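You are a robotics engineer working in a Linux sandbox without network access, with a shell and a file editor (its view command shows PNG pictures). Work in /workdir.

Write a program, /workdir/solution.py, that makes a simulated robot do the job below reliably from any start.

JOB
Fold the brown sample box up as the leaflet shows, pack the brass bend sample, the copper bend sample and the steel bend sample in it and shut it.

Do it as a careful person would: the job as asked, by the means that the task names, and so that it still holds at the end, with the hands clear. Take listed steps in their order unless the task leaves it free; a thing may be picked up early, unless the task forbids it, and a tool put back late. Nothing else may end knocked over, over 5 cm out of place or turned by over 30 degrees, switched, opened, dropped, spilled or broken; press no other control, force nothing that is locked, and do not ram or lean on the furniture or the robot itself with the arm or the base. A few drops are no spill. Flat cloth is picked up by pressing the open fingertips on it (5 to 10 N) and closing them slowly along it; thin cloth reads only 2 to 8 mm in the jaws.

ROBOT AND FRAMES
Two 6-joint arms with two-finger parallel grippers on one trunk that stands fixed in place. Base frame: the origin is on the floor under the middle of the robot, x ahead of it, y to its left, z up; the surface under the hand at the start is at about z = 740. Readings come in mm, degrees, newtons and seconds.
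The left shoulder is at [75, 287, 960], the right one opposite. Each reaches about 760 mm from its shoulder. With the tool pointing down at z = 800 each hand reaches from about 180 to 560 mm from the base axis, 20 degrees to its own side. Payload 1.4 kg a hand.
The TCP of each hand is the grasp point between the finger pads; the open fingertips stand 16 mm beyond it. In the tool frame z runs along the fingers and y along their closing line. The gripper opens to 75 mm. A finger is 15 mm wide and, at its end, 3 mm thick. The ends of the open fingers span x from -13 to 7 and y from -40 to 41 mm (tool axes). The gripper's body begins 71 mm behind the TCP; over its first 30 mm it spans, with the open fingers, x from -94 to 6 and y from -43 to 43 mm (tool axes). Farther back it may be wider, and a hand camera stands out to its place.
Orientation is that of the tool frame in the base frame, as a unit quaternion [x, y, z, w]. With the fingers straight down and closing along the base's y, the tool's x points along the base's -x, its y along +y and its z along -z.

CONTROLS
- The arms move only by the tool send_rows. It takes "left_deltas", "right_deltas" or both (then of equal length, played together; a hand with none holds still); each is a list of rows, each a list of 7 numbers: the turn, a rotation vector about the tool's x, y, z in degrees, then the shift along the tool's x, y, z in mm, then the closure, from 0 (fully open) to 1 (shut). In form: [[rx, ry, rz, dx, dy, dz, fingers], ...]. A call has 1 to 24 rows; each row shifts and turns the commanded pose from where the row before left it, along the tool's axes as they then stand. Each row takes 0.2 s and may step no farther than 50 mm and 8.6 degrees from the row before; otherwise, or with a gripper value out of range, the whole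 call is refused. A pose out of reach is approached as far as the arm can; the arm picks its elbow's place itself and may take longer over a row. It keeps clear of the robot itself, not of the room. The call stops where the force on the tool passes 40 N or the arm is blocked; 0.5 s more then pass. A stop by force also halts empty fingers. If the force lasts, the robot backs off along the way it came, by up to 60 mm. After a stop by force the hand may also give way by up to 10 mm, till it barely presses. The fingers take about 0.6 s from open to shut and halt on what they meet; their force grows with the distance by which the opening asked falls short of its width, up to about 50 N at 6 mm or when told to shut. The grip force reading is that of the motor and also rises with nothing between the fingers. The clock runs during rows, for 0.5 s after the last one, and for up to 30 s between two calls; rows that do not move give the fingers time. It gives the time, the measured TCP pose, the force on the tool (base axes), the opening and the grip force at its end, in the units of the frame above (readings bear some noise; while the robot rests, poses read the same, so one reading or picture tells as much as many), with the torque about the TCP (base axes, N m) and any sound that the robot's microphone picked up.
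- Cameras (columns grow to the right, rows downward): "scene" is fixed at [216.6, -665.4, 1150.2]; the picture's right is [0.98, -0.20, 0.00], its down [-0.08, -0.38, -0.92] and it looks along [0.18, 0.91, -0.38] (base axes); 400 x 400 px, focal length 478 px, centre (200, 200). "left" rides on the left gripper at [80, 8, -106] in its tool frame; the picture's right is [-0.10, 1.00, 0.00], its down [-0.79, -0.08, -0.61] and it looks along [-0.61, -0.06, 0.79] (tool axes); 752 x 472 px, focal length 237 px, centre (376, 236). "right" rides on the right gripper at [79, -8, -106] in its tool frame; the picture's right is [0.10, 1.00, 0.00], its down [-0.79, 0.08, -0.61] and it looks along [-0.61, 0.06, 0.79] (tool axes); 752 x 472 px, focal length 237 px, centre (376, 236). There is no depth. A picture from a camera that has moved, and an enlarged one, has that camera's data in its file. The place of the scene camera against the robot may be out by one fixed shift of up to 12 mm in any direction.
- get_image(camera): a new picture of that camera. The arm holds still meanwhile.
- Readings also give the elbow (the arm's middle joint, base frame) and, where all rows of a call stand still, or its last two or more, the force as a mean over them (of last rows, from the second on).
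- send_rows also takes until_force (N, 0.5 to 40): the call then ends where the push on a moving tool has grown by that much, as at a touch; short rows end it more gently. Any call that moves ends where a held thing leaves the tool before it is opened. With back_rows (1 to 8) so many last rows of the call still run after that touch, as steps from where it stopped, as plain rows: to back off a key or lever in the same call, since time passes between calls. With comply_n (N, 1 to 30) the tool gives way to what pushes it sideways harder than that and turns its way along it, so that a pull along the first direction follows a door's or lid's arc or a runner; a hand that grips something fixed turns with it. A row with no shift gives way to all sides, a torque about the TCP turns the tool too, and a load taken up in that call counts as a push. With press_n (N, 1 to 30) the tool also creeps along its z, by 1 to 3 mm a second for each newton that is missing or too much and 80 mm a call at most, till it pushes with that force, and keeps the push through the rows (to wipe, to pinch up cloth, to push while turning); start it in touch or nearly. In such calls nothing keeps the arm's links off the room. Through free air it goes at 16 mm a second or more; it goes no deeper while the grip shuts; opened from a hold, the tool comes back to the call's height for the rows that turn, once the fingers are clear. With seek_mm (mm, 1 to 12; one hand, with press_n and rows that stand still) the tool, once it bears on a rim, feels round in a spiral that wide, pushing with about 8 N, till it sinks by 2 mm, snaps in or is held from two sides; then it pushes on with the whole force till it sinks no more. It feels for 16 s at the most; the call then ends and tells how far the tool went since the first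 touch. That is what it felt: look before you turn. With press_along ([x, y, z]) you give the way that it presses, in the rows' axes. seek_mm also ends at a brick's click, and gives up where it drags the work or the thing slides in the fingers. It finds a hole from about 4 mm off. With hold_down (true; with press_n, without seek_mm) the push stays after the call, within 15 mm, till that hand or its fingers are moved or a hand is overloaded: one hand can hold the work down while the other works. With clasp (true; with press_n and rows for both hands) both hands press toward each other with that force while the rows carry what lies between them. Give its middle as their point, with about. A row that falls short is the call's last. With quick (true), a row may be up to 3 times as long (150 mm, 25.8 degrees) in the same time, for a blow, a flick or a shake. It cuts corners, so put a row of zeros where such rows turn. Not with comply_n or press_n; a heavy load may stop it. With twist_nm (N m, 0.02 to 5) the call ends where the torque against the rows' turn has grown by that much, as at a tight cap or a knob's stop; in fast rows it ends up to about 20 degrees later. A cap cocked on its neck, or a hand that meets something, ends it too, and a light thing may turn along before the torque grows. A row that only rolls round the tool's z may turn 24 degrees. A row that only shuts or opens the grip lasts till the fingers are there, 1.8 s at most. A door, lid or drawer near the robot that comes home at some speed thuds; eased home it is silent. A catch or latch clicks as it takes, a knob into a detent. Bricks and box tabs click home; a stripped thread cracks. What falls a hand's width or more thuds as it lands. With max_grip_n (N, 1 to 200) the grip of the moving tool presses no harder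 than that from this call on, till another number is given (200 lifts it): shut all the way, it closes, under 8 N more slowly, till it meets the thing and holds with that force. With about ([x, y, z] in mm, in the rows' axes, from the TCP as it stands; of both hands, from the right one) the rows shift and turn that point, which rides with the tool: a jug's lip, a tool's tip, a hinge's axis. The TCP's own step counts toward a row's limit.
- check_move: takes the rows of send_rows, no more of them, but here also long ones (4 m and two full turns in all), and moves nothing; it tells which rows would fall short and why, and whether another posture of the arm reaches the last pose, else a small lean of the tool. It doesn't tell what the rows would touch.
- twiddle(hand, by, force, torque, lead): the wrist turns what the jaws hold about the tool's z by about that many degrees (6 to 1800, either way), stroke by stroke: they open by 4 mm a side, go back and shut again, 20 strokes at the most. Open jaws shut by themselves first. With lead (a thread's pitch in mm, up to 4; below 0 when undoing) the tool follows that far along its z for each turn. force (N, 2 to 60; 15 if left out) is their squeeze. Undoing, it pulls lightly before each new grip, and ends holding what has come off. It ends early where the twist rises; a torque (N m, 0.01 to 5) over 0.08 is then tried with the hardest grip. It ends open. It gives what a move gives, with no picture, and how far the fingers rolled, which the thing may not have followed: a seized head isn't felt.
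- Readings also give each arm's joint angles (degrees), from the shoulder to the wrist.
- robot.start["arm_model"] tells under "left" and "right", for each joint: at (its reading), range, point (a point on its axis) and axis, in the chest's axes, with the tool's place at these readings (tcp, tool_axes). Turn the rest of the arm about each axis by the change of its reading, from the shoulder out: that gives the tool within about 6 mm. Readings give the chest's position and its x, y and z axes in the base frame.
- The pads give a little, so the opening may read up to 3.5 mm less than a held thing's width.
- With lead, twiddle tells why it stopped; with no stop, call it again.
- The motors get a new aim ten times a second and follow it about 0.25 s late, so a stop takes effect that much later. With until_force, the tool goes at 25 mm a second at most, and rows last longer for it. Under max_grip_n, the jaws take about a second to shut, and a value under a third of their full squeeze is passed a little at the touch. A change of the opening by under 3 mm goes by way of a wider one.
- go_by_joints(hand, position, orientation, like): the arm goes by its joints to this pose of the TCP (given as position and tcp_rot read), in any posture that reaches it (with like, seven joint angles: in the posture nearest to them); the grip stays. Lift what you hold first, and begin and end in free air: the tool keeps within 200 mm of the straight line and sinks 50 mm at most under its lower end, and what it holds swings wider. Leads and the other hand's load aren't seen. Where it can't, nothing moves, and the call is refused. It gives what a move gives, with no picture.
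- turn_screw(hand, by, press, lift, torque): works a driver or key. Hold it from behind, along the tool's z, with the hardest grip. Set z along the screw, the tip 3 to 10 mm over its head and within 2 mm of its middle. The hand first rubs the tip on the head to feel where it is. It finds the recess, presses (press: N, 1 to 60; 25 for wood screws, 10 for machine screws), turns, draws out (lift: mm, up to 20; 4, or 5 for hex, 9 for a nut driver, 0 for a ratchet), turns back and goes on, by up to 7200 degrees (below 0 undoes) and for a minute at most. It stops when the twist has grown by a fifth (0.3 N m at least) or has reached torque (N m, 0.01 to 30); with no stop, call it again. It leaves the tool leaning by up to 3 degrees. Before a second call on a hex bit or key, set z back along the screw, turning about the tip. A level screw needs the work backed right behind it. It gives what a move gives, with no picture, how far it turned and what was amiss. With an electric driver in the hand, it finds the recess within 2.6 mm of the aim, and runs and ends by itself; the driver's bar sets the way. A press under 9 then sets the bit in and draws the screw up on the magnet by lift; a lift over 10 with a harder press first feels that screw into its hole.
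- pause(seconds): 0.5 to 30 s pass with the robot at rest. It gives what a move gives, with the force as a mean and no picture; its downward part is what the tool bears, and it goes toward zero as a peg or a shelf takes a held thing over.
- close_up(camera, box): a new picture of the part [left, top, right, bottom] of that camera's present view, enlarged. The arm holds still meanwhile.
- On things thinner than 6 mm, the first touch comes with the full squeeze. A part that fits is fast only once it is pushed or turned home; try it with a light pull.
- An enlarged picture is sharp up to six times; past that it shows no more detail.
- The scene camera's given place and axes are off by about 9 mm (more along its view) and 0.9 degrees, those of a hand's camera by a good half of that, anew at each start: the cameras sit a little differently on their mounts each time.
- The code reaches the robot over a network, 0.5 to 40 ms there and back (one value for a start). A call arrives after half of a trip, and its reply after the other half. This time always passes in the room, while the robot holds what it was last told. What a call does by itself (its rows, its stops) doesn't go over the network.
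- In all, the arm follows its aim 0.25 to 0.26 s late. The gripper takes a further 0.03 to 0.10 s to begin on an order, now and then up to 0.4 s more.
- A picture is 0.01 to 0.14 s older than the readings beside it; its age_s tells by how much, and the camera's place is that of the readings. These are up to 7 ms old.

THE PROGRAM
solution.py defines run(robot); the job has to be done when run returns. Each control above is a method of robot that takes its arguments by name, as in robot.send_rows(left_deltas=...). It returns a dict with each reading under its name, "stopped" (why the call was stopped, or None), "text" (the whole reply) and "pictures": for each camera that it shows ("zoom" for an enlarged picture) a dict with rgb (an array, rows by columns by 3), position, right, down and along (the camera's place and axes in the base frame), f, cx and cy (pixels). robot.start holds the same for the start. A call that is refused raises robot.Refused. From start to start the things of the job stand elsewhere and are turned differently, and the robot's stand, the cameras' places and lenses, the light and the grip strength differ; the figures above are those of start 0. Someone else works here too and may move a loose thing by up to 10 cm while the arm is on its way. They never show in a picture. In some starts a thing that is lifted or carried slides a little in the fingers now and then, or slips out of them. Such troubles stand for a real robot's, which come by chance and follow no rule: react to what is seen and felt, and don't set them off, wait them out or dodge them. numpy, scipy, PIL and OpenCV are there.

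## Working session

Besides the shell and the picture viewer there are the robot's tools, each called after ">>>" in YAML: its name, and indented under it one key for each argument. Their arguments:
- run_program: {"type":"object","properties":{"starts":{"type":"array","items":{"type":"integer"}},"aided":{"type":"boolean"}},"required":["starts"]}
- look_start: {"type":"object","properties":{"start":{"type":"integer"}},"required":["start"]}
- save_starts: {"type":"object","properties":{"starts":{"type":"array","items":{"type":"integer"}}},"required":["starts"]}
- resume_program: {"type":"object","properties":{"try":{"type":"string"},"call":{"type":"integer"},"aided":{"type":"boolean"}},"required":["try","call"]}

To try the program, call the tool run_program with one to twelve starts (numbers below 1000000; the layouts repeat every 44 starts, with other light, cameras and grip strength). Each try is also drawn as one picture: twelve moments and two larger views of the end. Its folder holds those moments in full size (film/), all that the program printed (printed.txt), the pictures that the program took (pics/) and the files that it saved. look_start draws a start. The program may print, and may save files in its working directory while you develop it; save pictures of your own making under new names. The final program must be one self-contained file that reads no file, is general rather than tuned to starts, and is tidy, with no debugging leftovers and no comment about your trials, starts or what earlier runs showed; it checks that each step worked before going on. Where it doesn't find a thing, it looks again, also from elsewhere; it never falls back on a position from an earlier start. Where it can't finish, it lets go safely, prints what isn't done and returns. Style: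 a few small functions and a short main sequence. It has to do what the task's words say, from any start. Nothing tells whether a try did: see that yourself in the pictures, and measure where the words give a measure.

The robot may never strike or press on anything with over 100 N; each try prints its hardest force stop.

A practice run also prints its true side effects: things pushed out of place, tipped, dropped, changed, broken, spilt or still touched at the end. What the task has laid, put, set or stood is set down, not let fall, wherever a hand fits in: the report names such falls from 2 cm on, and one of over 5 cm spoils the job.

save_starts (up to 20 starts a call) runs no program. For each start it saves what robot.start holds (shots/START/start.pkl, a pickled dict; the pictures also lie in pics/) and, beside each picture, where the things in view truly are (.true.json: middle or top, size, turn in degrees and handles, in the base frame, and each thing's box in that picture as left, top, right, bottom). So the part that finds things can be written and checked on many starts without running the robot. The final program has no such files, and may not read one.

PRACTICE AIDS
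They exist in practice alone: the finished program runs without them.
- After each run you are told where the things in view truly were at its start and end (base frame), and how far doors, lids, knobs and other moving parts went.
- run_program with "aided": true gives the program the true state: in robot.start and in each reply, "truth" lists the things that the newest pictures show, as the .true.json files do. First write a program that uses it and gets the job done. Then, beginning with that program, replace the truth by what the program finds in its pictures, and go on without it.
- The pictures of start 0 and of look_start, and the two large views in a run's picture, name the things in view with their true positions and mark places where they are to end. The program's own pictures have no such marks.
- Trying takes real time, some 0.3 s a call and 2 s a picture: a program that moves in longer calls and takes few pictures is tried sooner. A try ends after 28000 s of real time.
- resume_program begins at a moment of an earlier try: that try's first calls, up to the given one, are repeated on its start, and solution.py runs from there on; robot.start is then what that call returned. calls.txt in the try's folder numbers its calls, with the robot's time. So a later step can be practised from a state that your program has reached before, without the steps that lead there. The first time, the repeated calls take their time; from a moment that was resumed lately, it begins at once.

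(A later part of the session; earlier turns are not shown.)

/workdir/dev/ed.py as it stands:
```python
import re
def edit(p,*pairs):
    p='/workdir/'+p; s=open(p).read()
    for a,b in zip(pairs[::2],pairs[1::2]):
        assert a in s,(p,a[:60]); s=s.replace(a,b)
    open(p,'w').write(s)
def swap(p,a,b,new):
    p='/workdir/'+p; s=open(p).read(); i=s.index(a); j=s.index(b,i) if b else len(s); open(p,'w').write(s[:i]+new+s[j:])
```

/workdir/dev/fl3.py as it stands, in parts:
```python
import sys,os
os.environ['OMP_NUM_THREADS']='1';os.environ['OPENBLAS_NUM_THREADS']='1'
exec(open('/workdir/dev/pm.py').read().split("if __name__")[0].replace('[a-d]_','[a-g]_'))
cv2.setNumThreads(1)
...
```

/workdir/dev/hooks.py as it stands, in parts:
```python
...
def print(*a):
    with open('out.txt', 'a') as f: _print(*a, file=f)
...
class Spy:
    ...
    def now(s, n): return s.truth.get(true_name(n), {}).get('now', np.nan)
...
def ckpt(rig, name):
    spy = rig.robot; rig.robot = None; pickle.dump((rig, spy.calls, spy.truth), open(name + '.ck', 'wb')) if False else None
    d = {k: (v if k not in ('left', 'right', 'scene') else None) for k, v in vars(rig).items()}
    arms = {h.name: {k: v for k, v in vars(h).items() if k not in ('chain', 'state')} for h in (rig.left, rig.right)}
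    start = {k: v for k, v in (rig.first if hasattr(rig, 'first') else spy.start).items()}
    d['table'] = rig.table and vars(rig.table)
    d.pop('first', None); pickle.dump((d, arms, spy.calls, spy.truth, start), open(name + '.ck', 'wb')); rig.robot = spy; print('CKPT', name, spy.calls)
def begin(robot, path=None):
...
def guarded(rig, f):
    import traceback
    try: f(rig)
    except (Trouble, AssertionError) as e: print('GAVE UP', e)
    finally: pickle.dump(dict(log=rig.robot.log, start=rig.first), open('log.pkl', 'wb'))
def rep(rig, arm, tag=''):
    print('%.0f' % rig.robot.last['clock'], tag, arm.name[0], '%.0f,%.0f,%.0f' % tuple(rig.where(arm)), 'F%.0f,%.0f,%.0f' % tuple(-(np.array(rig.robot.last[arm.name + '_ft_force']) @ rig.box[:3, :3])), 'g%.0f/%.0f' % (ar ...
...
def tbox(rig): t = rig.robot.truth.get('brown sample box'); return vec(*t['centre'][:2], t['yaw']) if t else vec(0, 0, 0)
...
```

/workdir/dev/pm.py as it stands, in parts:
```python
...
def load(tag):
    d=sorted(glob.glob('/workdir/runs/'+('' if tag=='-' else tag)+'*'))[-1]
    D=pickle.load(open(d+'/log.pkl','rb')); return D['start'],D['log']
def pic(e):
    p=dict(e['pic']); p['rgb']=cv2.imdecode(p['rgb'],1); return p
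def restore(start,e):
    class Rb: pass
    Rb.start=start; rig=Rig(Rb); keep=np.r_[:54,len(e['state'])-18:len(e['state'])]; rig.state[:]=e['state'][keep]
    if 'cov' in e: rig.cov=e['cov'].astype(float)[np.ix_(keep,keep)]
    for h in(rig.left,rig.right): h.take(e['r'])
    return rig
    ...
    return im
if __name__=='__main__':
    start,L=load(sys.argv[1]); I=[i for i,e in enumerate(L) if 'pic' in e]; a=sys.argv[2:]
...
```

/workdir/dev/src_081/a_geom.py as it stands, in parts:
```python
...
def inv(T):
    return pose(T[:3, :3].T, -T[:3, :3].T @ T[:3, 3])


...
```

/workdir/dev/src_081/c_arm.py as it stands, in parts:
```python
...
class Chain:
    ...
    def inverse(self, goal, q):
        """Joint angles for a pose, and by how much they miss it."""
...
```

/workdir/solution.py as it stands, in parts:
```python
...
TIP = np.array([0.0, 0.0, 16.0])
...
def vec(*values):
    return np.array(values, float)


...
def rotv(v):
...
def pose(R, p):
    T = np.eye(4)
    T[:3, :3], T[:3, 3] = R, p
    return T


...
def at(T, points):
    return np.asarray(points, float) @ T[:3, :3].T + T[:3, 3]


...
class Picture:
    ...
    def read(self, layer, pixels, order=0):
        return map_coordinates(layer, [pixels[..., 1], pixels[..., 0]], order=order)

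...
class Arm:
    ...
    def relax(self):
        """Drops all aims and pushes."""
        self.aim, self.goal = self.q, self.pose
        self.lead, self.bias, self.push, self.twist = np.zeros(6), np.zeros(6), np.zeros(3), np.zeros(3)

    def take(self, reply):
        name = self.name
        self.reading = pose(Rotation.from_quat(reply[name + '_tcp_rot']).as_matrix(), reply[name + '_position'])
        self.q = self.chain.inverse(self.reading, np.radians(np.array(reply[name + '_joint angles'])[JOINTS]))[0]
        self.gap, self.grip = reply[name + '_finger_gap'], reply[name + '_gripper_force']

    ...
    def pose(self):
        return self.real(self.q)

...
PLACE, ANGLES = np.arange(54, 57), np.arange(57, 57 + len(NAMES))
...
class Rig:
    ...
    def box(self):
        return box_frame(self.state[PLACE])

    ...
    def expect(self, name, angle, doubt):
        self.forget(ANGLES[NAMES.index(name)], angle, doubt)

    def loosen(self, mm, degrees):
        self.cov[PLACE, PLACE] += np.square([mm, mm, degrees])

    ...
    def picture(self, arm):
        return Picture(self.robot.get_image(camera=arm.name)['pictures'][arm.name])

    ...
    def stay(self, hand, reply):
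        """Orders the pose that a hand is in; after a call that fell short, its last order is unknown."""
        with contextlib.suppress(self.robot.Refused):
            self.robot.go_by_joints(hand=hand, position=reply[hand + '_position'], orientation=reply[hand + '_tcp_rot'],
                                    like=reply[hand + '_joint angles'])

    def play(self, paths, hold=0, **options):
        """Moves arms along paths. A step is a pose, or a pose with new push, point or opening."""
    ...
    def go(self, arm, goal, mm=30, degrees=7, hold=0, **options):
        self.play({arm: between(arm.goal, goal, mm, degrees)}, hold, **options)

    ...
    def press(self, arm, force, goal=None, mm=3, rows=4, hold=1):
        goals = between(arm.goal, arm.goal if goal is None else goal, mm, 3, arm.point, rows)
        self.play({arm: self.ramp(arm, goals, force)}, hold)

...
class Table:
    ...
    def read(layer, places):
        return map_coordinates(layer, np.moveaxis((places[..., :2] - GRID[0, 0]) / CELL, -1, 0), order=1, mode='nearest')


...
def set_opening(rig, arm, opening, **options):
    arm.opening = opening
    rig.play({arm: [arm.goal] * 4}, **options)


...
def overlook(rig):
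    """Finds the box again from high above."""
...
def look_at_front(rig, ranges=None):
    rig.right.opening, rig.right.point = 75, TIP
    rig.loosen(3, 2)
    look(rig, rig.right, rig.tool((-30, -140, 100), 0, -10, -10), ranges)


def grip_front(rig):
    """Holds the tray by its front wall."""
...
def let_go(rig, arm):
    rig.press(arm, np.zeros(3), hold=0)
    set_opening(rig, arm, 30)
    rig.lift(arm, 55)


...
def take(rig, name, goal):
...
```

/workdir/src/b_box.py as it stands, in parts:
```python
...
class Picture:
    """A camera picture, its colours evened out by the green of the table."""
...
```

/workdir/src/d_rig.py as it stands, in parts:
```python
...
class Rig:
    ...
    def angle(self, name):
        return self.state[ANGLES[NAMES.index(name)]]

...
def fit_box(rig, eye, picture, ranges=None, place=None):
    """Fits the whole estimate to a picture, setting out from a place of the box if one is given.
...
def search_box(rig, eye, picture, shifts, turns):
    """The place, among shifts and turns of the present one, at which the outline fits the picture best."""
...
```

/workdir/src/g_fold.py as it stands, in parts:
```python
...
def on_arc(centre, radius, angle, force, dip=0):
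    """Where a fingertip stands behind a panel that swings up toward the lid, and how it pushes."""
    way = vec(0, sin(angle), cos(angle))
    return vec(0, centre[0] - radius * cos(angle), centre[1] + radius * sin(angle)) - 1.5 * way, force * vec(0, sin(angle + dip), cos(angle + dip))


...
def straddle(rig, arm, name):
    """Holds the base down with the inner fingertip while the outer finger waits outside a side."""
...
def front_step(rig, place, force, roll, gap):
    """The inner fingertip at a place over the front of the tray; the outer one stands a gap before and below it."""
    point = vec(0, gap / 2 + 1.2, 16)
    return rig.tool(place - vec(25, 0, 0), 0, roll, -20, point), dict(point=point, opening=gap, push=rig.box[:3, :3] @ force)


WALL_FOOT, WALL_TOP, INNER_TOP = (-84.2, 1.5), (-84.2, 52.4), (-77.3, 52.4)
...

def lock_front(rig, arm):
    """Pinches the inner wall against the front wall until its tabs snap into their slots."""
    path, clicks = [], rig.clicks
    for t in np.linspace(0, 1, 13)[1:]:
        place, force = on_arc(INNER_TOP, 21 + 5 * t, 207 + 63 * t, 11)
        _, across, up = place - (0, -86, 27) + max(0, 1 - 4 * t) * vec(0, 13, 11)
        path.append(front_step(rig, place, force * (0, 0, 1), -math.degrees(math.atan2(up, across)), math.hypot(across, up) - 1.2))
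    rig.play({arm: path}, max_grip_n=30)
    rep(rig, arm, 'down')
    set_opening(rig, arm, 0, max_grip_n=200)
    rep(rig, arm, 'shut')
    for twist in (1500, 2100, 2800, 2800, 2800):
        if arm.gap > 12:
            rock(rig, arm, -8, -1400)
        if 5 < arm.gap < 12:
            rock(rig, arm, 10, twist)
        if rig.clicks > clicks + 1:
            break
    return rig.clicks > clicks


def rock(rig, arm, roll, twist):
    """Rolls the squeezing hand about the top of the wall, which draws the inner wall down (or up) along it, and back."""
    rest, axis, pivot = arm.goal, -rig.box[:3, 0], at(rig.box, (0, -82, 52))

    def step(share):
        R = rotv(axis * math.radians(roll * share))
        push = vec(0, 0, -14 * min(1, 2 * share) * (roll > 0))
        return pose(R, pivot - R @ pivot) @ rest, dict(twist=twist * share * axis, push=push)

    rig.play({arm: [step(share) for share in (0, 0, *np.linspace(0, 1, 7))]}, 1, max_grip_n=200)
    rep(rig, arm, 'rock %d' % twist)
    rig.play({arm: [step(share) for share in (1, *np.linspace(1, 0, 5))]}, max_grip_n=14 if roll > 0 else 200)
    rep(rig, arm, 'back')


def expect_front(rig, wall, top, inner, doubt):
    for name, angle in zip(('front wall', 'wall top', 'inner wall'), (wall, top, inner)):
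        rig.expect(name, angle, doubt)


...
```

>>> run_program:
  starts: [39,35,37,47]
  aided: true

```text
start 39: the program ran to its end; ended at 718 s after 856 calls; force stops 0; side effects: none; picture: runs/083_start39/film.png
truly, at the start (base frame, mm): brown sample box middle [340.0, 137.0, 742.0], turned 14.0 degrees; brass bend sample middle [355.0, -164.0, 749.0], turned 127.0 degrees; brown sample box inside top [340.0, 139.0, 743.0], turned 14.0 degrees; copper bend sample middle [557.0, -212.0, 749.0], turned 95.0 degrees; steel bend sample middle [370.0, -249.0, 749.0], turned -52.0 degrees; brown sample box left side middle [239.0, 112.0, 742.0], turned to -0.0 degrees (shut 90.0, open 0.0); brown sample box front wall middle [367.0, 31.0, 742.0], turned to 0.0 degrees (shut 90.0, open 0.0); brown sample box left front ear middle [266.0, 5.0, 742.0], turned to 0.0 degrees (shut 90.0, open 0.0); brown sample box wall top middle [374.0, 3.0, 742.0], turned to 0.0 degrees (shut 90.0, open 0.0); brown sample box back wall middle [314.0, 244.0, 742.0], turned to -0.1 degrees (shut 90.0, open 0.0); brown sample box right side middle [442.0, 162.0, 742.0], turned to -0.0 degrees (shut 90.0, open 0.0); brown sample box inner wall middle [381.0, -25.0, 742.0], turned to 0.0 degrees (shut 90.0, open 0.0); brown sample box left back ear middle [212.0, 218.0, 742.0], turned to -0.0 degrees (shut 90.0, open 0.0); brown sample box right front ear middle [468.0, 56.0, 742.0], turned to 0.0 degrees (shut 90.0, open 0.0); brown sample box right back ear middle [415.0, 268.0, 742.0], turned to -0.0 degrees (shut 90.0, open 0.0); brown sample box lid middle [288.0, 345.0, 741.0], turned to 0.1 degrees (shut 90.0, open 0.0)
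truly, at the end (base frame, mm): brown sample box middle [396.0, 148.0, 741.0], turned 2.0 degrees; brass bend sample middle [355.0, -164.0, 749.0], turned 127.0 degrees; brown sample box inside top [396.0, 149.0, 743.0], turned 2.0 degrees; copper bend sample middle [557.0, -212.0, 749.0], turned 95.0 degrees; steel bend sample middle [370.0, -249.0, 749.0], turned -52.0 degrees; brown sample box right side middle [474.0, 150.0, 767.0], turned to 91.2 degrees (shut 90.0, open 0.0); brown sample box wall top middle [399.0, 67.0, 793.0], turned to 81.1 degrees (shut 90.0, open 0.0); brown sample box left side middle [316.0, 145.0, 767.0], turned to 88.9 degrees (shut 90.0, open 0.0); brown sample box inner wall middle [398.0, 70.0, 768.0], turned to 98.0 degrees (shut 90.0, open 0.0); brown sample box front wall middle [399.0, 63.0, 767.0], turned to 89.5 degrees (shut 90.0, open 0.0); brown sample box right back ear middle [470.0, 260.0, 767.0], turned to -0.9 degrees (shut 90.0, open 0.0); brown sample box back wall middle [392.0, 257.0, 742.0], turned to 0.2 degrees (shut 90.0, open 0.0); brown sample box left back ear middle [312.0, 254.0, 767.0], turned to -0.7 degrees (shut 90.0, open 0.0); brown sample box lid middle [388.0, 362.0, 742.0], turned to -0.2 degrees (shut 90.0, open 0.0); brown sample box right lid wing middle [482.0, 368.0, 742.0], turned to 0.3 degrees (shut 90.0, open 0.0); brown sample box left lid wing middle [293.0, 361.0, 742.0], turned to 0.3 degrees (shut 90.0, open 0.0)
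truly, parts that move: brown sample box left side turns from 90 (shut) to 0 (open) degrees: -0 at the start, -0 to 139.7 on the way, 88.9 at the end; brown sample box front wall turns from 90 (shut) to 0 (open) degrees: 0 at the start, -0.2 to 90.6 on the way, 89.5 at the end; brown sample box left front ear turns from 90 (shut) to 0 (open) degrees: 0 at the start, -9.1 to 160.9 on the way, 89.6 at the end; brown sample box wall top turns from 90 (shut) to 0 (open) degrees: 0 at the start, 0 to 97.5 on the way, 81.1 at the end; brown sample box back wall turns from 90 (shut) to 0 (open) degrees: -0.1 at the start, -0.1 to 2.4 on the way, 0.2 at the end; brown sample box right side turns from 90 (shut) to 0 (open) degrees: -0 at the start, -0 to 137.8 on the way, 91.2 at the end; brown sample box inner wall turns from 90 (shut) to 0 (open) degrees: 0 at the start, -0.7 to 112.7 on the way, 98 at the end; brown sample box left back ear turns from 90 (shut) to 0 (open) degrees: -0 at the start, -9 to 0.2 on the way, -0.7 at the end

start 35: the program ran to its end; ended at 637 s after 760 calls; force stops 0; side effects: sample box is still touched; sample box front is still touched; sample box inner is still touched; sample box right side is still touched; picture: runs/083_start35/film.png
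truly, at the start (base frame, mm): brown sample box middle [297.0, 189.0, 742.0], turned -1.0 degrees; brass bend sample middle [239.0, -93.0, 749.0], turned -160.0 degrees; brown sample box inside top [297.0, 191.0, 743.0], turned -1.0 degrees; copper bend sample middle [404.0, -135.0, 749.0], turned -108.0 degrees; steel bend sample middle [414.0, -45.0, 749.0], turned 55.0 degrees; brown sample box back wall middle [300.0, 299.0, 742.0], turned to -0.1 degrees (shut 90.0, open 0.0); brown sample box right side middle [402.0, 187.0, 742.0], turned to -0.0 degrees (shut 90.0, open 0.0); brown sample box right back ear middle [404.0, 296.0, 742.0], turned to -0.0 degrees (shut 90.0, open 0.0); brown sample box inner wall middle [294.0, 22.0, 742.0], turned to 0.0 degrees (shut 90.0, open 0.0); brown sample box left side middle [193.0, 191.0, 742.0], turned to -0.0 degrees (shut 90.0, open 0.0); brown sample box wall top middle [294.0, 51.0, 742.0], turned to 0.0 degrees (shut 90.0, open 0.0); brown sample box front wall middle [295.0, 79.0, 742.0], turned to 0.0 degrees (shut 90.0, open 0.0); brown sample box left back ear middle [195.0, 301.0, 742.0], turned to -0.0 degrees (shut 90.0, open 0.0); brown sample box right front ear middle [400.0, 77.0, 742.0], turned to 0.0 degrees (shut 90.0, open 0.0); brown sample box lid middle [302.0, 403.0, 741.0], turned to 0.1 degrees (shut 90.0, open 0.0); brown sample box right lid wing middle [396.0, 405.0, 741.0], turned to 0.0 degrees (shut 90.0, open 0.0)
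truly, at the end (base frame, mm): brown sample box middle [404.0, 156.0, 741.0], turned 2.0 degrees; brass bend sample middle [239.0, -93.0, 749.0], turned -160.0 degrees; brown sample box inside top [404.0, 158.0, 743.0], turned 2.0 degrees; copper bend sample middle [412.0, -198.0, 749.0], turned -164.0 degrees; steel bend sample middle [493.0, -228.0, 749.0], turned 10.0 degrees; brown sample box left front ear middle [356.0, 74.0, 768.0], turned to 89.6 degrees (shut 90.0, open 0.0); brown sample box wall top middle [406.0, 75.0, 794.0], turned to 70.3 degrees (shut 90.0, open 0.0); brown sample box inner wall middle [406.0, 81.0, 770.0], turned to 104.9 degrees (shut 90.0, open 0.0); brown sample box front wall middle [406.0, 72.0, 767.0], turned to 89.5 degrees (shut 90.0, open 0.0); brown sample box right back ear middle [478.0, 268.0, 767.0], turned to 1.1 degrees (shut 90.0, open 0.0); brown sample box right side middle [482.0, 159.0, 767.0], turned to 91.7 degrees (shut 90.0, open 0.0); brown sample box back wall middle [401.0, 266.0, 742.0], turned to 0.1 degrees (shut 90.0, open 0.0); brown sample box right front ear middle [455.0, 77.0, 766.0], turned to 89.6 degrees (shut 90.0, open 0.0); brown sample box left side middle [324.0, 154.0, 767.0], turned to 88.2 degrees (shut 90.0, open 0.0); brown sample box left back ear middle [321.0, 263.0, 767.0], turned to -0.8 degrees (shut 90.0, open 0.0); brown sample box right lid wing middle [492.0, 377.0, 742.0], turned to 0.4 degrees (shut 90.0, open 0.0)
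truly, parts that move: brown sample box back wall turns from 90 (shut) to 0 (open) degrees: -0.1 at the start, -0.1 to 2.2 on the way, 0.1 at the end; brown sample box right side turns from 90 (shut) to 0 (open) degrees: -0 at the start, -0 to 136.5 on the way, 91.7 at the end; brown sample box right back ear turns from 90 (shut) to 0 (open) degrees: -0 at the start, -3.5 to 2.6 on the way, 1.1 at the end; brown sample box inner wall turns from 90 (shut) to 0 (open) degrees: 0 at the start, 0 to 104.9 on the way, 104.9 at the end; brown sample box left side turns from 90 (shut) to 0 (open) degrees: -0 at the start, -0 to 138.5 on the way, 88.2 at the end; brown sample box wall top turns from 90 (shut) to 0 (open) degrees: 0 at the start, 0 to 98.5 on the way, 70.3 at the end; brown sample box front wall turns from 90 (shut) to 0 (open) degrees: 0 at the start, -0.1 to 91.3 on the way, 89.5 at the end; brown sample box left back ear turns from 90 (shut) to 0 (open) degrees: -0 at the start, -6.9 to 0.2 on the way, -0.8 at the end

start 37: the program ran to its end; ended at 693 s after 802 calls; force stops 1, the hardest at 40 N; side effects: none; picture: runs/083_start37/film.png
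truly, at the start (base frame, mm): brown sample box middle [359.0, 121.0, 741.0], turned -29.0 degrees; brass bend sample middle [572.0, -42.0, 749.0], turned -43.0 degrees; brown sample box inside top [360.0, 122.0, 743.0], turned -29.0 degrees; copper bend sample middle [407.0, -268.0, 749.0], turned -131.0 degrees; steel bend sample middle [529.0, -235.0, 749.0], turned 144.0 degrees; brown sample box left front ear middle [215.0, 74.0, 741.0], turned to -0.0 degrees (shut 90.0, open 0.0); brown sample box front wall middle [307.0, 24.0, 741.0], turned to -0.0 degrees (shut 90.0, open 0.0); brown sample box wall top middle [293.0, -1.0, 741.0], turned to -0.0 degrees (shut 90.0, open 0.0); brown sample box left side middle [267.0, 171.0, 741.0], turned to -0.0 degrees (shut 90.0, open 0.0); brown sample box inner wall middle [279.0, -26.0, 741.0], turned to -0.0 degrees (shut 90.0, open 0.0); brown sample box right front ear middle [398.0, -26.0, 741.0], turned to -0.0 degrees (shut 90.0, open 0.0); brown sample box right side middle [451.0, 71.0, 741.0], turned to -0.0 degrees (shut 90.0, open 0.0); brown sample box left back ear middle [319.0, 267.0, 741.0], turned to 0.0 degrees (shut 90.0, open 0.0); brown sample box back wall middle [411.0, 217.0, 741.0], turned to -0.0 degrees (shut 90.0, open 0.0); brown sample box right back ear middle [503.0, 167.0, 741.0], turned to 0.0 degrees (shut 90.0, open 0.0); brown sample box left lid wing middle [380.0, 357.0, 741.0], turned to 0.0 degrees (shut 90.0, open 0.0)
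truly, at the end (base frame, mm): brown sample box middle [399.0, 160.0, 741.0], turned 1.0 degrees; brass bend sample middle [572.0, -42.0, 749.0], turned -43.0 degrees; brown sample box inside top [399.0, 162.0, 743.0], turned 1.0 degrees; copper bend sample middle [407.0, -268.0, 749.0], turned -131.0 degrees; steel bend sample middle [529.0, -235.0, 749.0], turned 144.0 degrees; brown sample box right side middle [478.0, 161.0, 767.0], turned to 91.5 degrees (shut 90.0, open 0.0); brown sample box wall top middle [400.0, 79.0, 793.0], turned to 81.6 degrees (shut 90.0, open 0.0); brown sample box left side middle [320.0, 159.0, 767.0], turned to 88.8 degrees (shut 90.0, open 0.0); brown sample box inner wall middle [400.0, 83.0, 768.0], turned to 97.5 degrees (shut 90.0, open 0.0); brown sample box front wall middle [400.0, 76.0, 767.0], turned to 89.5 degrees (shut 90.0, open 0.0); brown sample box right back ear middle [477.0, 270.0, 767.0], turned to -0.9 degrees (shut 90.0, open 0.0); brown sample box back wall middle [398.0, 270.0, 742.0], turned to 0.2 degrees (shut 90.0, open 0.0); brown sample box left back ear middle [318.0, 268.0, 767.0], turned to -0.6 degrees (shut 90.0, open 0.0); brown sample box lid middle [396.0, 374.0, 742.0], turned to -0.2 degrees (shut 90.0, open 0.0); brown sample box right lid wing middle [491.0, 379.0, 742.0], turned to 0.3 degrees (shut 90.0, open 0.0); brown sample box left lid wing middle [302.0, 376.0, 742.0], turned to 0.4 degrees (shut 90.0, open 0.0)
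truly, parts that move: brown sample box left front ear turns from 90 (shut) to 0 (open) degrees: -0 at the start, -6.9 to 162 on the way, 89.6 at the end; brown sample box front wall turns from 90 (shut) to 0 (open) degrees: -0 at the start, -0.2 to 91.4 on the way, 89.5 at the end; brown sample box wall top turns from 90 (shut) to 0 (open) degrees: -0 at the start, -0 to 98.6 on the way, 81.6 at the end; brown sample box left side turns from 90 (shut) to 0 (open) degrees: -0 at the start, -0 to 138.4 on the way, 88.8 at the end; brown sample box inner wall turns from 90 (shut) to 0 (open) degrees: -0 at the start, -0 to 109.5 on the way, 97.5 at the end; brown sample box right front ear turns from 90 (shut) to 0 (open) degrees: -0 at the start, -5.2 to 162.2 on the way, 89.6 at the end; brown sample box right side turns from 90 (shut) to 0 (open) degrees: -0 at the start, -0 to 137.5 on the way, 91.5 at the end; brown sample box left back ear turns from 90 (shut) to 0 (open) degrees: 0 at the start, -6.8 to 0.2 on the way, -0.6 at the end

start 47: the program ran to its end; ended at 472 s after 526 calls; force stops 0; side effects: none; picture: runs/083_start47/film.png
truly, at the start (base frame, mm): brown sample box middle [336.0, 87.0, 742.0], turned 22.0 degrees; brass bend sample middle [468.0, -285.0, 749.0], turned -171.0 degrees; brown sample box inside top [335.0, 88.0, 743.0], turned 22.0 degrees; copper bend sample middle [278.0, -209.0, 749.0], turned -46.0 degrees; steel bend sample middle [255.0, -308.0, 749.0], turned -121.0 degrees; brown sample box left front ear middle [281.0, -55.0, 742.0], turned to 0.0 degrees (shut 90.0, open 0.0); brown sample box left side middle [239.0, 47.0, 742.0], turned to -0.0 degrees (shut 90.0, open 0.0); brown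 sample box front wall middle [377.0, -15.0, 742.0], turned to 0.0 degrees (shut 90.0, open 0.0); brown sample box wall top middle [388.0, -42.0, 742.0], turned to 0.0 degrees (shut 90.0, open 0.0); brown sample box inner wall middle [399.0, -68.0, 742.0], turned to 0.0 degrees (shut 90.0, open 0.0); brown sample box left back ear middle [197.0, 148.0, 742.0], turned to -0.0 degrees (shut 90.0, open 0.0); brown sample box back wall middle [294.0, 188.0, 742.0], turned to -0.1 degrees (shut 90.0, open 0.0); brown sample box right front ear middle [474.0, 25.0, 742.0], turned to 0.0 degrees (shut 90.0, open 0.0); brown sample box right side middle [432.0, 127.0, 742.0], turned to -0.0 degrees (shut 90.0, open 0.0); brown sample box right back ear middle [390.0, 228.0, 742.0], turned to -0.0 degrees (shut 90.0, open 0.0); brown sample box left lid wing middle [165.0, 252.0, 741.0], turned to 0.0 degrees (shut 90.0, open 0.0)
truly, at the end (base frame, mm): brown sample box middle [402.0, 152.0, 741.0], turned 1.0 degrees; brass bend sample middle [468.0, -285.0, 749.0], turned -171.0 degrees; brown sample box inside top [402.0, 154.0, 743.0], turned 1.0 degrees; copper bend sample middle [278.0, -209.0, 749.0], turned -46.0 degrees; steel bend sample middle [255.0, -308.0, 749.0], turned -121.0 degrees; brown sample box right side middle [481.0, 154.0, 767.0], turned to 91.5 degrees (shut 90.0, open 0.0); brown sample box wall top middle [404.0, 71.0, 793.0], turned to 82.2 degrees (shut 90.0, open 0.0); brown sample box left side middle [323.0, 151.0, 767.0], turned to 88.9 degrees (shut 90.0, open 0.0); brown sample box inner wall middle [404.0, 75.0, 768.0], turned to 96.9 degrees (shut 90.0, open 0.0); brown sample box front wall middle [404.0, 68.0, 767.0], turned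 to 89.5 degrees (shut 90.0, open 0.0); brown sample box back wall middle [400.0, 262.0, 742.0], turned to 0.2 degrees (shut 90.0, open 0.0); brown sample box right back ear middle [479.0, 263.0, 767.0], turned to -1.0 degrees (shut 90.0, open 0.0); brown sample box left back ear middle [321.0, 260.0, 767.0], turned to -0.8 degrees (shut 90.0, open 0.0); brown sample box lid middle [399.0, 367.0, 742.0], turned to -0.3 degrees (shut 90.0, open 0.0); leaflet middle [657.0, 203.0, 873.0], turned -81.0 degrees; brown sample box right lid wing middle [493.0, 372.0, 742.0], turned to 0.3 degrees (shut 90.0, open 0.0)
truly, parts that move: brown sample box left front ear turns from 90 (shut) to 0 (open) degrees: 0 at the start, -7.4 to 162 on the way, 89.6 at the end; brown sample box left side turns from 90 (shut) to 0 (open) degrees: -0 at the start, -0 to 138.7 on the way, 88.9 at the end; brown sample box front wall turns from 90 (shut) to 0 (open) degrees: 0 at the start, -0.1 to 91.3 on the way, 89.5 at the end; brown sample box wall top turns from 90 (shut) to 0 (open) degrees: 0 at the start, 0 to 98.4 on the way, 82.2 at the end; brown sample box inner wall turns from 90 (shut) to 0 (open) degrees: 0 at the start, -0.1 to 110.2 on the way, 96.9 at the end; brown sample box left back ear turns from 90 (shut) to 0 (open) degrees: -0 at the start, -7.4 to 0.2 on the way, -0.8 at the end; brown sample box back wall turns from 90 (shut) to 0 (open) degrees: -0.1 at the start, -0.1 to 2 on the way, 0.2 at the end; brown sample box right front ear turns from 90 (shut) to 0 (open) degrees: 0 at the start, -4.7 to 163.3 on the way, 89.6 at the end
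```

```bash
cd /workdir && for s in 39 35 37 47; do echo "== $s"; awk '/ flat r/{p=1} /rolled/{print; p=0} p' runs/083_start$s/out.txt | cut -c1-190 | sed 's/heard: //' ; done; echo; sh dev/sum 083 260; grep -B6 -A3 "raise_sides: " runs/083_start37/out.txt | cut -c1-200
```

```text
== 39
689 flat r -31,-65,24 F1,-1,-7 g48/1 FS=91 FFE=90 FW=89 WT=98 IW=50
CKPT lock 827
692 down r -32,-69,28 F5,6,-0 g20/28 WT=96 IW=64
694 shut r -32,-69,28 F5,6,-2 g19/50 WT=89 IW=72
696 rock -1400 r -32,-71,25 F-5,-5,1 g10/58 WT=67 IW=113
698 back r -32,-72,26 F4,4,-0 g8/55 WT=73 IW=107
!! 700.5 click, click
700 rock 1500 r -32,-78,20 F3,5,-14 g13/58 FW=90 WT=82 IW=99
703 back r -29,-75,22 F-3,-4,3 g10/9 
lock True [402.  150.8   2.3] q [ 51.  54.  70.  47. 105.  47.] [  5.  42. 100.  32.  60. -81.]
718 rolled 88 92 89 l 3,20,109 F-3,2,1 g74/0 
== 35
629 flat r -36,-63,26 F-0,-2,-7 g49/3 NS=91 NFE=91 FFE=91 WT=98 IW=49
CKPT lock 754
632 down r -34,-69,31 F3,5,-1 g20/26 NFE=90 IW=60 BW=2
634 shut r -33,-69,31 F2,5,-3 g18/53 WT=94 IW=65
!! 636.5 stopped in row 10 (right hand): the arm was blocked; the commanded pose is now the measured one
roll_front: stopped in row 10 (right hand): the arm was blocked; the commanded pose is now the measured one
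   at 636 roll_front:1691>roll_over:1677>lock_front:2034>lock_front:1625>rock:1642 [392. 155.   2.] NS=88 WT=70 IW=105 BW=0
GAVE UP 
== 37
664 flat r -32,-63,25 F0,-1,-8 g48/3 NS=90 NFE=92 FFE=92 WT=99 IW=48
CKPT lock 773
667 down r -30,-69,30 F4,6,-1 g19/26 NFE=90 FFE=90 FW=89 IW=62 BW=2
668 shut r -30,-69,31 F3,7,-3 g18/54 WT=93 IW=68
671 rock -1400 r -30,-70,27 F-5,-4,1 g10/45 NS=88 WT=70 IW=107 BW=0
673 back r -31,-72,27 F2,5,0 g8/57 IW=110
!! 675.8 click, click
676 rock 1500 r -32,-77,21 F1,4,-13 g12/57 FW=90 WT=82 IW=99
678 back r -27,-73,23 F-2,-3,0 g10/11 
lock True [398.  154.5   1. ] q [ 53.  55.  69.  45. 107.  50.] [  5.  41. 103.  28.  61. -86.]
  look left (81, 31) [-0.4 -2.4 -0. ] [398.3 156.9   1.1]
  look left (80, 31) [-0.5 -2.6 -0. ] [398.5 157.1   1.1]
693 rolled 80 78 89 l -0,17,109 F-4,2,-0 g74/0 
== 47
444 flat r -30,-64,28 F-0,-2,-8 g49/3 NS=90 NFE=92 FFE=91 WT=98 IW=48
CKPT lock 497
447 down r -28,-68,29 F3,6,-1 g20/26 NFE=90 FFE=90 IW=59
448 shut r -28,-68,31 F3,6,-3 g18/51 WT=94 IW=66 BW=2
451 rock -1400 r -26,-70,30 F-5,-3,-1 g10/48 NS=88 WT=70 IW=108 BW=0
452 back r -28,-71,28 F2,5,-1 g9/39 IW=110
!! 455.1 click, click
455 rock 1500 r -31,-75,22 F2,3,-14 g12/55 WT=82 IW=98
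457 back r -25,-73,26 F-2,-5,0 g10/13 
lock True [396.6 155.6   1.5] q [ 53.  53.  72.  42. 108.  48.] [  4.  42. 101.  31.  60. -80.]
472 rolled 88 93 87 l 3,17,106 F-4,2,0 g74/0 

== runs/083_start35: survey:66 turn_roun:66 raise_sid:516 fold_fron:668 lock:754 
roll_front: stopped in row 10 (right hand): the arm was blocked; the commanded pose is now the measured one
   at 636 roll_front:1691>roll_over:1677>lock_front:2034>lock_front:1625>rock:1642 [392. 155.   2.] NS=88 WT=70 IW=105 BW=0
GAVE UP 
== runs/083_start37: survey:66 turn_roun:66 raise_sid:562 fold_fron:691 lock:773 
raise_sides: stopped in row 3 (left hand): the force on the tool passed its limit at 40 N (the readings are from after the stop); the commanded pose is now the measured one
   at 85 raise_sides:1444>bend:1381>arrange:1114>drag:2015>drag:1021>slide:977 [352. 118. -29.] 
roll_front: the front wall does not hold the sides
   at 693 roll_front:1701 [398. 157.   1.] 
GAVE UP 
== runs/083_start39: survey:66 turn_roun:66 raise_sid:616 fold_fron:747 lock:827 roll_fron:856 
== runs/083_start47: survey:64 turn_roun:64 raise_sid:302 fold_fron:415 lock:497 roll_fron:526 
  look left (86, 95) [ -3.9  55.9 -10.1] [462.9 256.8 143.4]
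CKPT survey 66
CKPT turn_round 66
!! 85.4 stopped in row 3 (left hand): the force on the tool passed its limit at 40 N (the readings are from after the 
raise_sides: stopped in row 3 (left hand): the force on the tool passed its limit at 40 N (the readings are from after the stop); the commanded pose is now the measured one
   at 85 raise_sides:1444>bend:1381>arrange:1114>drag:2015>drag:1021>slide:977 [352. 118. -29.] 
  look left (18, 130) [-7.7  4.2  0. ] [359.1 110.7 -23. ]
135 drag [385. 142.  -7.] > [398. 145.   0.] = [390. 147.  -1.] [398. 148.  -1.]
```

```bash
cd /workdir && cp dev/final_082.py solution.py && cp -r src dev/src_082 && cat > /tmp/e3.py <<'E'
exec(open('dev/ed.py').read())
s=open('src/g_fold.py').read()
a=s.index('def lock_front'); b=s.index('def rock(')
s=s[:a]+'''def pinch_front(rig, arm):
    """Pinches the inner wall against the front wall."""
    path = []
    for t in np.linspace(0, 1, 13)[1:]:
        place, force = on_arc(INNER_TOP, 21 + 5 * t, 207 + 63 * t, 11)
        _, across, up = place - (0, -86, 27) + max(0, 1 - 4 * t) * vec(0, 13, 11)
        path.append(front_step(rig, place, force * (0, 0, 1), -math.degrees(math.atan2(up, across)), math.hypot(across, up) - 1.2))
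    rig.play({arm: path}, max_grip_n=30)
    rep(rig, arm, 'down')


def lock_front(rig, arm, twists):
    """Works the pinched inner wall down until its tabs are heard to snap into their slots, and takes both hands off."""
    rest = arm.goal
    set_opening(rig, arm, 0, max_grip_n=200)
    rep(rig, arm, 'shut')
    for twist in twists:
        try:
            if arm.gap > 12:
                rock(rig, arm, -8, -1400)
            if 5 < arm.gap < 12:
                rock(rig, arm, 10, twist)
        except Trouble:
            rig.press(rig.left, (0, 0, -15), hold=0)
            rig.go(arm, rest, mm=3, degrees=3, hold=2, max_grip_n=200)
        rig.locked = rig.clicks > 0
        if rig.clicks > 1:
            break


'''+s[b:]
open('src/g_fold.py','w').write(s)
E
cat > dev/y5.py <<'E'
def fresh(robot, path):
    rig = begin(robot, path)
    st = robot.start
    print(st.get('text', '')[:300])
    for arm in (rig.left, rig.right):
        arm.take(st); rig.stay(arm.name, st); arm.ordered = arm.reading; arm.relax(); arm.opening = 75; arm.point = TIP
    return rig
def rock2(rig, arm, roll, twist, push=14, grip=200):
    rest, axis, pivot = arm.goal, -rig.box[:3, 0], at(rig.box, (0, -82, 52))
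    def step(share):
        R = rotv(axis * math.radians(roll * share))
        return pose(R, pivot - R @ pivot) @ rest, dict(twist=twist * share * axis, push=vec(0, 0, -push * min(1, 2 * share)))
    rig.play({arm: [step(share) for share in (0, 0, *np.linspace(0, 1, 7))]}, 1, max_grip_n=grip)
    fine(rig, arm, 'rock %d %d %d %d' % (roll, twist, push, grip))
    rig.play({arm: [step(share) for share in (1, *np.linspace(1, 0, 5))]}, max_grip_n=14)
    fine(rig, arm, 'back')
def fine(rig, arm, tag):
    rig.picture(rig.right)
    rep(rig, arm, tag + ' [%.1f %.1f %.1f]' % tuple(rig.robot.now(n) for n in ('front wall', 'wall top', 'inner wall')))
def prepare(rig):
    expect_front(rig, 90, 77, 103, 1.5)
    for n in ('near front ear', 'far front ear', 'near side', 'far side'): rig.expect(n, 90, 1.5)
    rig.loosen(10, 4); overlook(rig); print(rig.state[PLACE], tbox(rig))
    straddle(rig, rig.left, 'far side'); look_at_front(rig); fine(rig, rig.right, 'stands')
    grip_front(rig); fine(rig, rig.right, 'gripped'); print(np.degrees(rig.right.q).round(), np.degrees(rig.right.chain.limits).round().tolist())
    ckpt(rig, 'gripped')
def job(rig):
    prepare(rig)
    for a in [(10, 2800), (10, 2800), (10, 3500, 20), (14, 3500, 20), (10, 2800, 20, 30)]:
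        if not rig.clicks: rock2(rig, rig.right, *a)
    let_go(rig, rig.right); fine(rig, rig.right, 'free')
def run(robot): guarded(fresh(robot, '083_start39/lock'), job)
E
sed -i 's/^def rep(/def rep(/' dev/hooks.py; sh dev/mk2 y5; grep -n "^60[3-9] " runs/082_start39/calls.txt; cat runs/082_start39/pics/652_left.json | head -40 | tr -d ' \n'
```

```text
603:603 534.4 s send_rows
604:604 534.4 s check_move
605:605 537.5 s send_rows
606:606 537.5 s get_image
607:607 538.4 s check_move
608:608 540.5 s send_rows
609:609 540.5 s get_image
{"position":[381.5,244.8,967.5],"right":[0.9653,0.2314,-0.1214],"down":[0.2605,-0.8141,0.5191],"along":[0.0213,-0.5326,-0.8461],"f":236.7,"cx":376.0,"cy":236.0,"age_s":0.105}
```

>>> resume_program:
  try: "082_start39"
  call: 605
  aided: true

```text
start 39: the program ran to its end; ended at 570 s after 43 calls; force stops 0; side effects: sample box is still touched; picture: runs/084_start39/film.png
truly, at the start (base frame, mm): brown sample box middle [340.0, 137.0, 742.0], turned 14.0 degrees; brass bend sample middle [355.0, -164.0, 749.0], turned 127.0 degrees; brown sample box inside top [340.0, 139.0, 743.0], turned 14.0 degrees; copper bend sample middle [557.0, -212.0, 749.0], turned 95.0 degrees; steel bend sample middle [370.0, -249.0, 749.0], turned -52.0 degrees; brown sample box left side middle [239.0, 112.0, 742.0], turned to -0.0 degrees (shut 90.0, open 0.0); brown sample box front wall middle [367.0, 31.0, 742.0], turned to 0.0 degrees (shut 90.0, open 0.0); brown sample box left front ear middle [266.0, 5.0, 742.0], turned to 0.0 degrees (shut 90.0, open 0.0); brown sample box wall top middle [374.0, 3.0, 742.0], turned to 0.0 degrees (shut 90.0, open 0.0); brown sample box back wall middle [314.0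, 244.0, 742.0], turned to -0.1 degrees (shut 90.0, open 0.0); brown sample box right side middle [442.0, 162.0, 742.0], turned to -0.0 degrees (shut 90.0, open 0.0); brown sample box inner wall middle [381.0, -25.0, 742.0], turned to 0.0 degrees (shut 90.0, open 0.0); brown sample box left back ear middle [212.0, 218.0, 742.0], turned to -0.0 degrees (shut 90.0, open 0.0); brown sample box right front ear middle [468.0, 56.0, 742.0], turned to 0.0 degrees (shut 90.0, open 0.0); brown sample box right back ear middle [415.0, 268.0, 742.0], turned to -0.0 degrees (shut 90.0, open 0.0); brown sample box lid middle [288.0, 345.0, 741.0], turned to 0.1 degrees (shut 90.0, open 0.0)
truly, at the end (base frame, mm): brown sample box middle [386.0, 156.0, 741.0], turned 2.0 degrees; brass bend sample middle [355.0, -164.0, 749.0], turned 127.0 degrees; brown sample box inside top [386.0, 157.0, 743.0], turned 2.0 degrees; copper bend sample middle [557.0, -212.0, 749.0], turned 95.0 degrees; steel bend sample middle [370.0, -249.0, 749.0], turned -52.0 degrees; brown sample box right back ear middle [462.0, 268.0, 767.0], turned to -1.0 degrees (shut 90.0, open 0.0); brown sample box wall top middle [390.0, 75.0, 793.0], turned to 79.4 degrees (shut 90.0, open 0.0); brown sample box right side middle [466.0, 159.0, 767.0], turned to 88.8 degrees (shut 90.0, open 0.0); brown sample box inner wall middle [389.0, 78.0, 769.0], turned to 99.6 degrees (shut 90.0, open 0.0); brown sample box front wall middle [390.0, 71.0, 767.0], turned to 89.5 degrees (shut 90.0, open 0.0); brown sample box left front ear middle [339.0, 73.0, 768.0], turned to 89.6 degrees (shut 90.0, open 0.0); brown sample box back wall middle [382.0, 265.0, 742.0], turned to 0.1 degrees (shut 90.0, open 0.0);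 brown sample box left side middle [307.0, 153.0, 767.0], turned to 88.8 degrees (shut 90.0, open 0.0); brown sample box right lid wing middle [472.0, 377.0, 742.0], turned to 0.2 degrees (shut 90.0, open 0.0); brown sample box left back ear middle [303.0, 262.0, 767.0], turned to -0.7 degrees (shut 90.0, open 0.0); brown sample box lid middle [378.0, 370.0, 742.0], turned to -0.1 degrees (shut 90.0, open 0.0)
truly, parts that move: brown sample box left side turns from 90 (shut) to 0 (open) degrees: -0 at the start, -0 to 138.7 on the way, 88.8 at the end; brown sample box front wall turns from 90 (shut) to 0 (open) degrees: 0 at the start, -0.2 to 91.2 on the way, 89.5 at the end; brown sample box left front ear turns from 90 (shut) to 0 (open) degrees: 0 at the start, -7.4 to 164.2 on the way, 89.6 at the end; brown sample box wall top turns from 90 (shut) to 0 (open) degrees: 0 at the start, 0 to 80.5 on the way, 79.4 at the end; brown sample box back wall turns from 90 (shut) to 0 (open) degrees: -0.1 at the start, -0.1 to 2.4 on the way, 0.1 at the end; brown sample box right side turns from 90 (shut) to 0 (open) degrees: -0 at the start, -0 to 136.8 on the way, 88.8 at the end; brown sample box inner wall turns from 90 (shut) to 0 (open) degrees: 0 at the start, 0 to 110.4 on the way, 99.6 at the end; brown sample box left back ear turns from 90 (shut) to 0 (open) degrees: -0 at the start, -7.4 to 0.1 on the way, -0.7 at the end
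```

```bash
cd /workdir && cp dev/final_082.py solution.py && cut -c1-260 runs/084_start39/out.txt; diff -r src dev/src_082 | head
```

```text
clock: 537.5
left_position: [384.6, 175.0, 854.6]
left_tcp_rot: [0.582, 0.809, -0.01, -0.08]
left_ft_force: [-3.8, 2.2, -0.2]
left_mean force: [-3.59, 1.69, -0.17]
left_wrist_torque: [0.02, 0.0, 0.05]
left_finger_gap: 74.8
left_gripper_force: 0.0
left_joint angles: [26.4, 36.8, 0.0, 86.6, 65.8, 90.4
[390.  159.8   2.8] [386. 156.   2.]
552 stands [89.8 71.6 107.2] r -34,-140,95 F4,2,-0 g75/0 NS=88 FS=88 NFE=90 FFE=90 FW=90 WT=72 IW=107
560 gripped [90.0 72.8 107.4] r -15,-82,27 F-1,-1,-0 g9/37 
[ 51.  53.  72.  44. 104.  47.] [[-148.0, 173.0], [-88.0, 118.0], [2.0, 175.0], [-88.0, 88.0], [2.0, 178.0], [-118.0, 118.0]]
CKPT gripped 857
!! 562.9 heard: click, click
563 rock 10 2800 14 200 [90.5 80.4 100.0] r -17,-87,25 F1,1,-14 g12/54 WT=80 IW=100
565 back [90.0 80.5 99.9] r -15,-83,22 F-3,-5,-0 g9/11 
570 free [89.5 79.4 99.6] r -14,-81,78 F-0,-0,2 g30/0 
```

```bash
cd /workdir && cat > dev/st.py <<'E'
import sys,os,json
os.environ['OMP_NUM_THREADS']='1';os.environ['OPENBLAS_NUM_THREADS']='1'
exec(open('/workdir/dev/pm.py').read().split("if __name__")[0].replace('[a-d]_','[a-g]_'))
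from PIL import Image
HY={1:(89.5,90,(90,77,103)),0:(73,83,(48,41,65))}
def setup(rig,h):
    s,e,f=HY[h]; expect_front(rig,*f,1.5 if h else 6)
    for n in ('near','far'): rig.expect(n+' side',s,1.5 if h else 3); rig.expect(n+' front ear',e,1.5 if h else 4)
def test(tag,rig,P):
    st,cov=rig.state.copy(),rig.cov.copy(); out=[]
    for h in (1,0):
        rig.state[:]=st; rig.cov=cov.copy(); setup(rig,h); rig.loosen(8,4); g=fit_box(rig,rig.left,P); out.append('%s %.0f %.0f %.0f'%(g,*map(rig.angle,('near side','far side','front wall'))))
    rig.state[:]=st; rig.cov=cov.copy(); setup(rig,1); rig.loosen(8,4); walls='near side','far side','front wall'
    g=fit_box(rig,rig.left,P,{n:(40,89,92) for n in walls})
    print(tag,out,'ranges',g,[round(rig.angle(n)) for n in walls],flush=True)
if sys.argv[1]=='a':
    start,L=load('083_start39'); e=[e for e in L if 'pic' in e][-1]
    for n in (652,655,757,766,769,874,877,1014,1023,1136):
        rig=restore(start,e); d=json.load(open(f'runs/082_start39/pics/{n}_left.json')); d['rgb']=np.array(Image.open(f'runs/082_start39/pics/{n}_left.png').convert('RGB'))
        P=Picture(d); a=rig.left; a.q=a.chain.inverse(P.given@inv(a.mount),a.q)[0]
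        setup(rig,n<700); rig.state[PLACE]=search_box(rig,a,P,[np.arange(-48,49,8)]*2,np.arange(-12,36,4)); rig.loosen(20,6); fit_box(rig,a,P,None,rig.state[PLACE].copy())
        test('%d %s %s'%(n,rig.state[PLACE].round(),at(inv(rig.box)@a.pose,TIP).round()),rig,P)
else:
    for run in ['083_start37','083_start39','083_start47','081_start46','081_start57','081_start60','081_start29','081_start58']:
        start,L=load(run)
        for e in L:
            if 'pic' in e and e['opt']['camera']=='left' and e['true'].get('front wall',0)>80:
                test(run,restore(start,e),Picture(pic(e))); break
E
timeout 170 python3 dev/st.py a > /tmp/a.txt 2>&1 & timeout 170 python3 dev/st.py b > /tmp/b.txt 2>&1; wait; cat /tmp/a.txt /tmp/b.txt
```

```text
652 [388. 159.   2.] [-1. 16. 98.] ['(89, 0) 90 90 89', '(36, 88) 82 73 49'] ranges (92, 0) [88, 91, 88]
655 [388. 159.   2.] [-164.   -1.   64.] ['(30, 0) 89 90 90', '(5, 28) 73 73 49'] ranges (29, 0) [80, 92, 89]
757 [394. 153.   5.] [  5.  24. 117.] ['(63, 29) 78 78 90', '(109, 0) 75 74 47'] ranges (104, 0) [76, 75, 64]
766 [394. 151.   5.] [ -6.  27. 126.] ['(60, 26) 79 78 90', '(118, 1) 75 74 49'] ranges (108, 5) [77, 74, 43]
769 [393. 153.   5.] [-150.  -19.   81.] ['(35, 27) 89 89 89', '(43, 1) 73 74 52'] ranges (34, 9) [89, 73, 46]
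874 [374. 159.  17.] [  5.  21. 104.] ['(60, 26) 79 79 90', '(101, 0) 77 76 48'] ranges (101, 0) [78, 77, 55]
877 [375. 162.  17.] [-168.   -8.   66.] ['(2, 48) 90 89 90', '(30, 0) 73 73 48'] ranges (21, 10) [90, 78, 53]
1014 [377. 160.  19.] [  0.  24. 110.] ['(60, 27) 79 79 90', '(107, 0) 76 76 48'] ranges (98, 3) [77, 76, 62]
1023 [377. 158.  19.] [ -3.  24. 128.] ['(66, 51) 79 79 90', '(111, 1) 76 76 47'] ranges (103, 5) [77, 77, 58]
1136 [357. 157.  33.] [  7.  28. 105.] ['(25, 51) 89 90 90', '(95, 1) 75 74 46'] ranges (86, 5) [76, 75, 53]
083_start37 ['(107, 0) 90 90 90', '(30, 68) 73 73 48'] ranges (81, 31) [80, 78, 89]
083_start39 ['(87, 0) 90 90 89', '(35, 76) 75 73 48'] ranges (86, 3) [89, 92, 89]
083_start47 ['(83, 0) 90 90 90', '(31, 66) 74 73 48'] ranges (84, 0) [88, 93, 86]
081_start46 ['(80, 0) 90 90 90', '(28, 66) 73 73 48'] ranges (59, 27) [81, 92, 91]
081_start57 ['(87, 0) 90 90 89', '(32, 67) 73 73 49'] ranges (59, 33) [80, 90, 89]
081_start60 ['(79, 0) 90 90 90', '(0, 67) 73 73 48'] ranges (47, 36) [82, 90, 92]
081_start29 ['(84, 0) 90 90 90', '(30, 68) 74 73 48'] ranges (85, 1) [86, 94, 88]
081_start58 ['(80, 0) 90 90 90', '(30, 64) 73 73 49'] ranges (82, 0) [86, 94, 86]
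```

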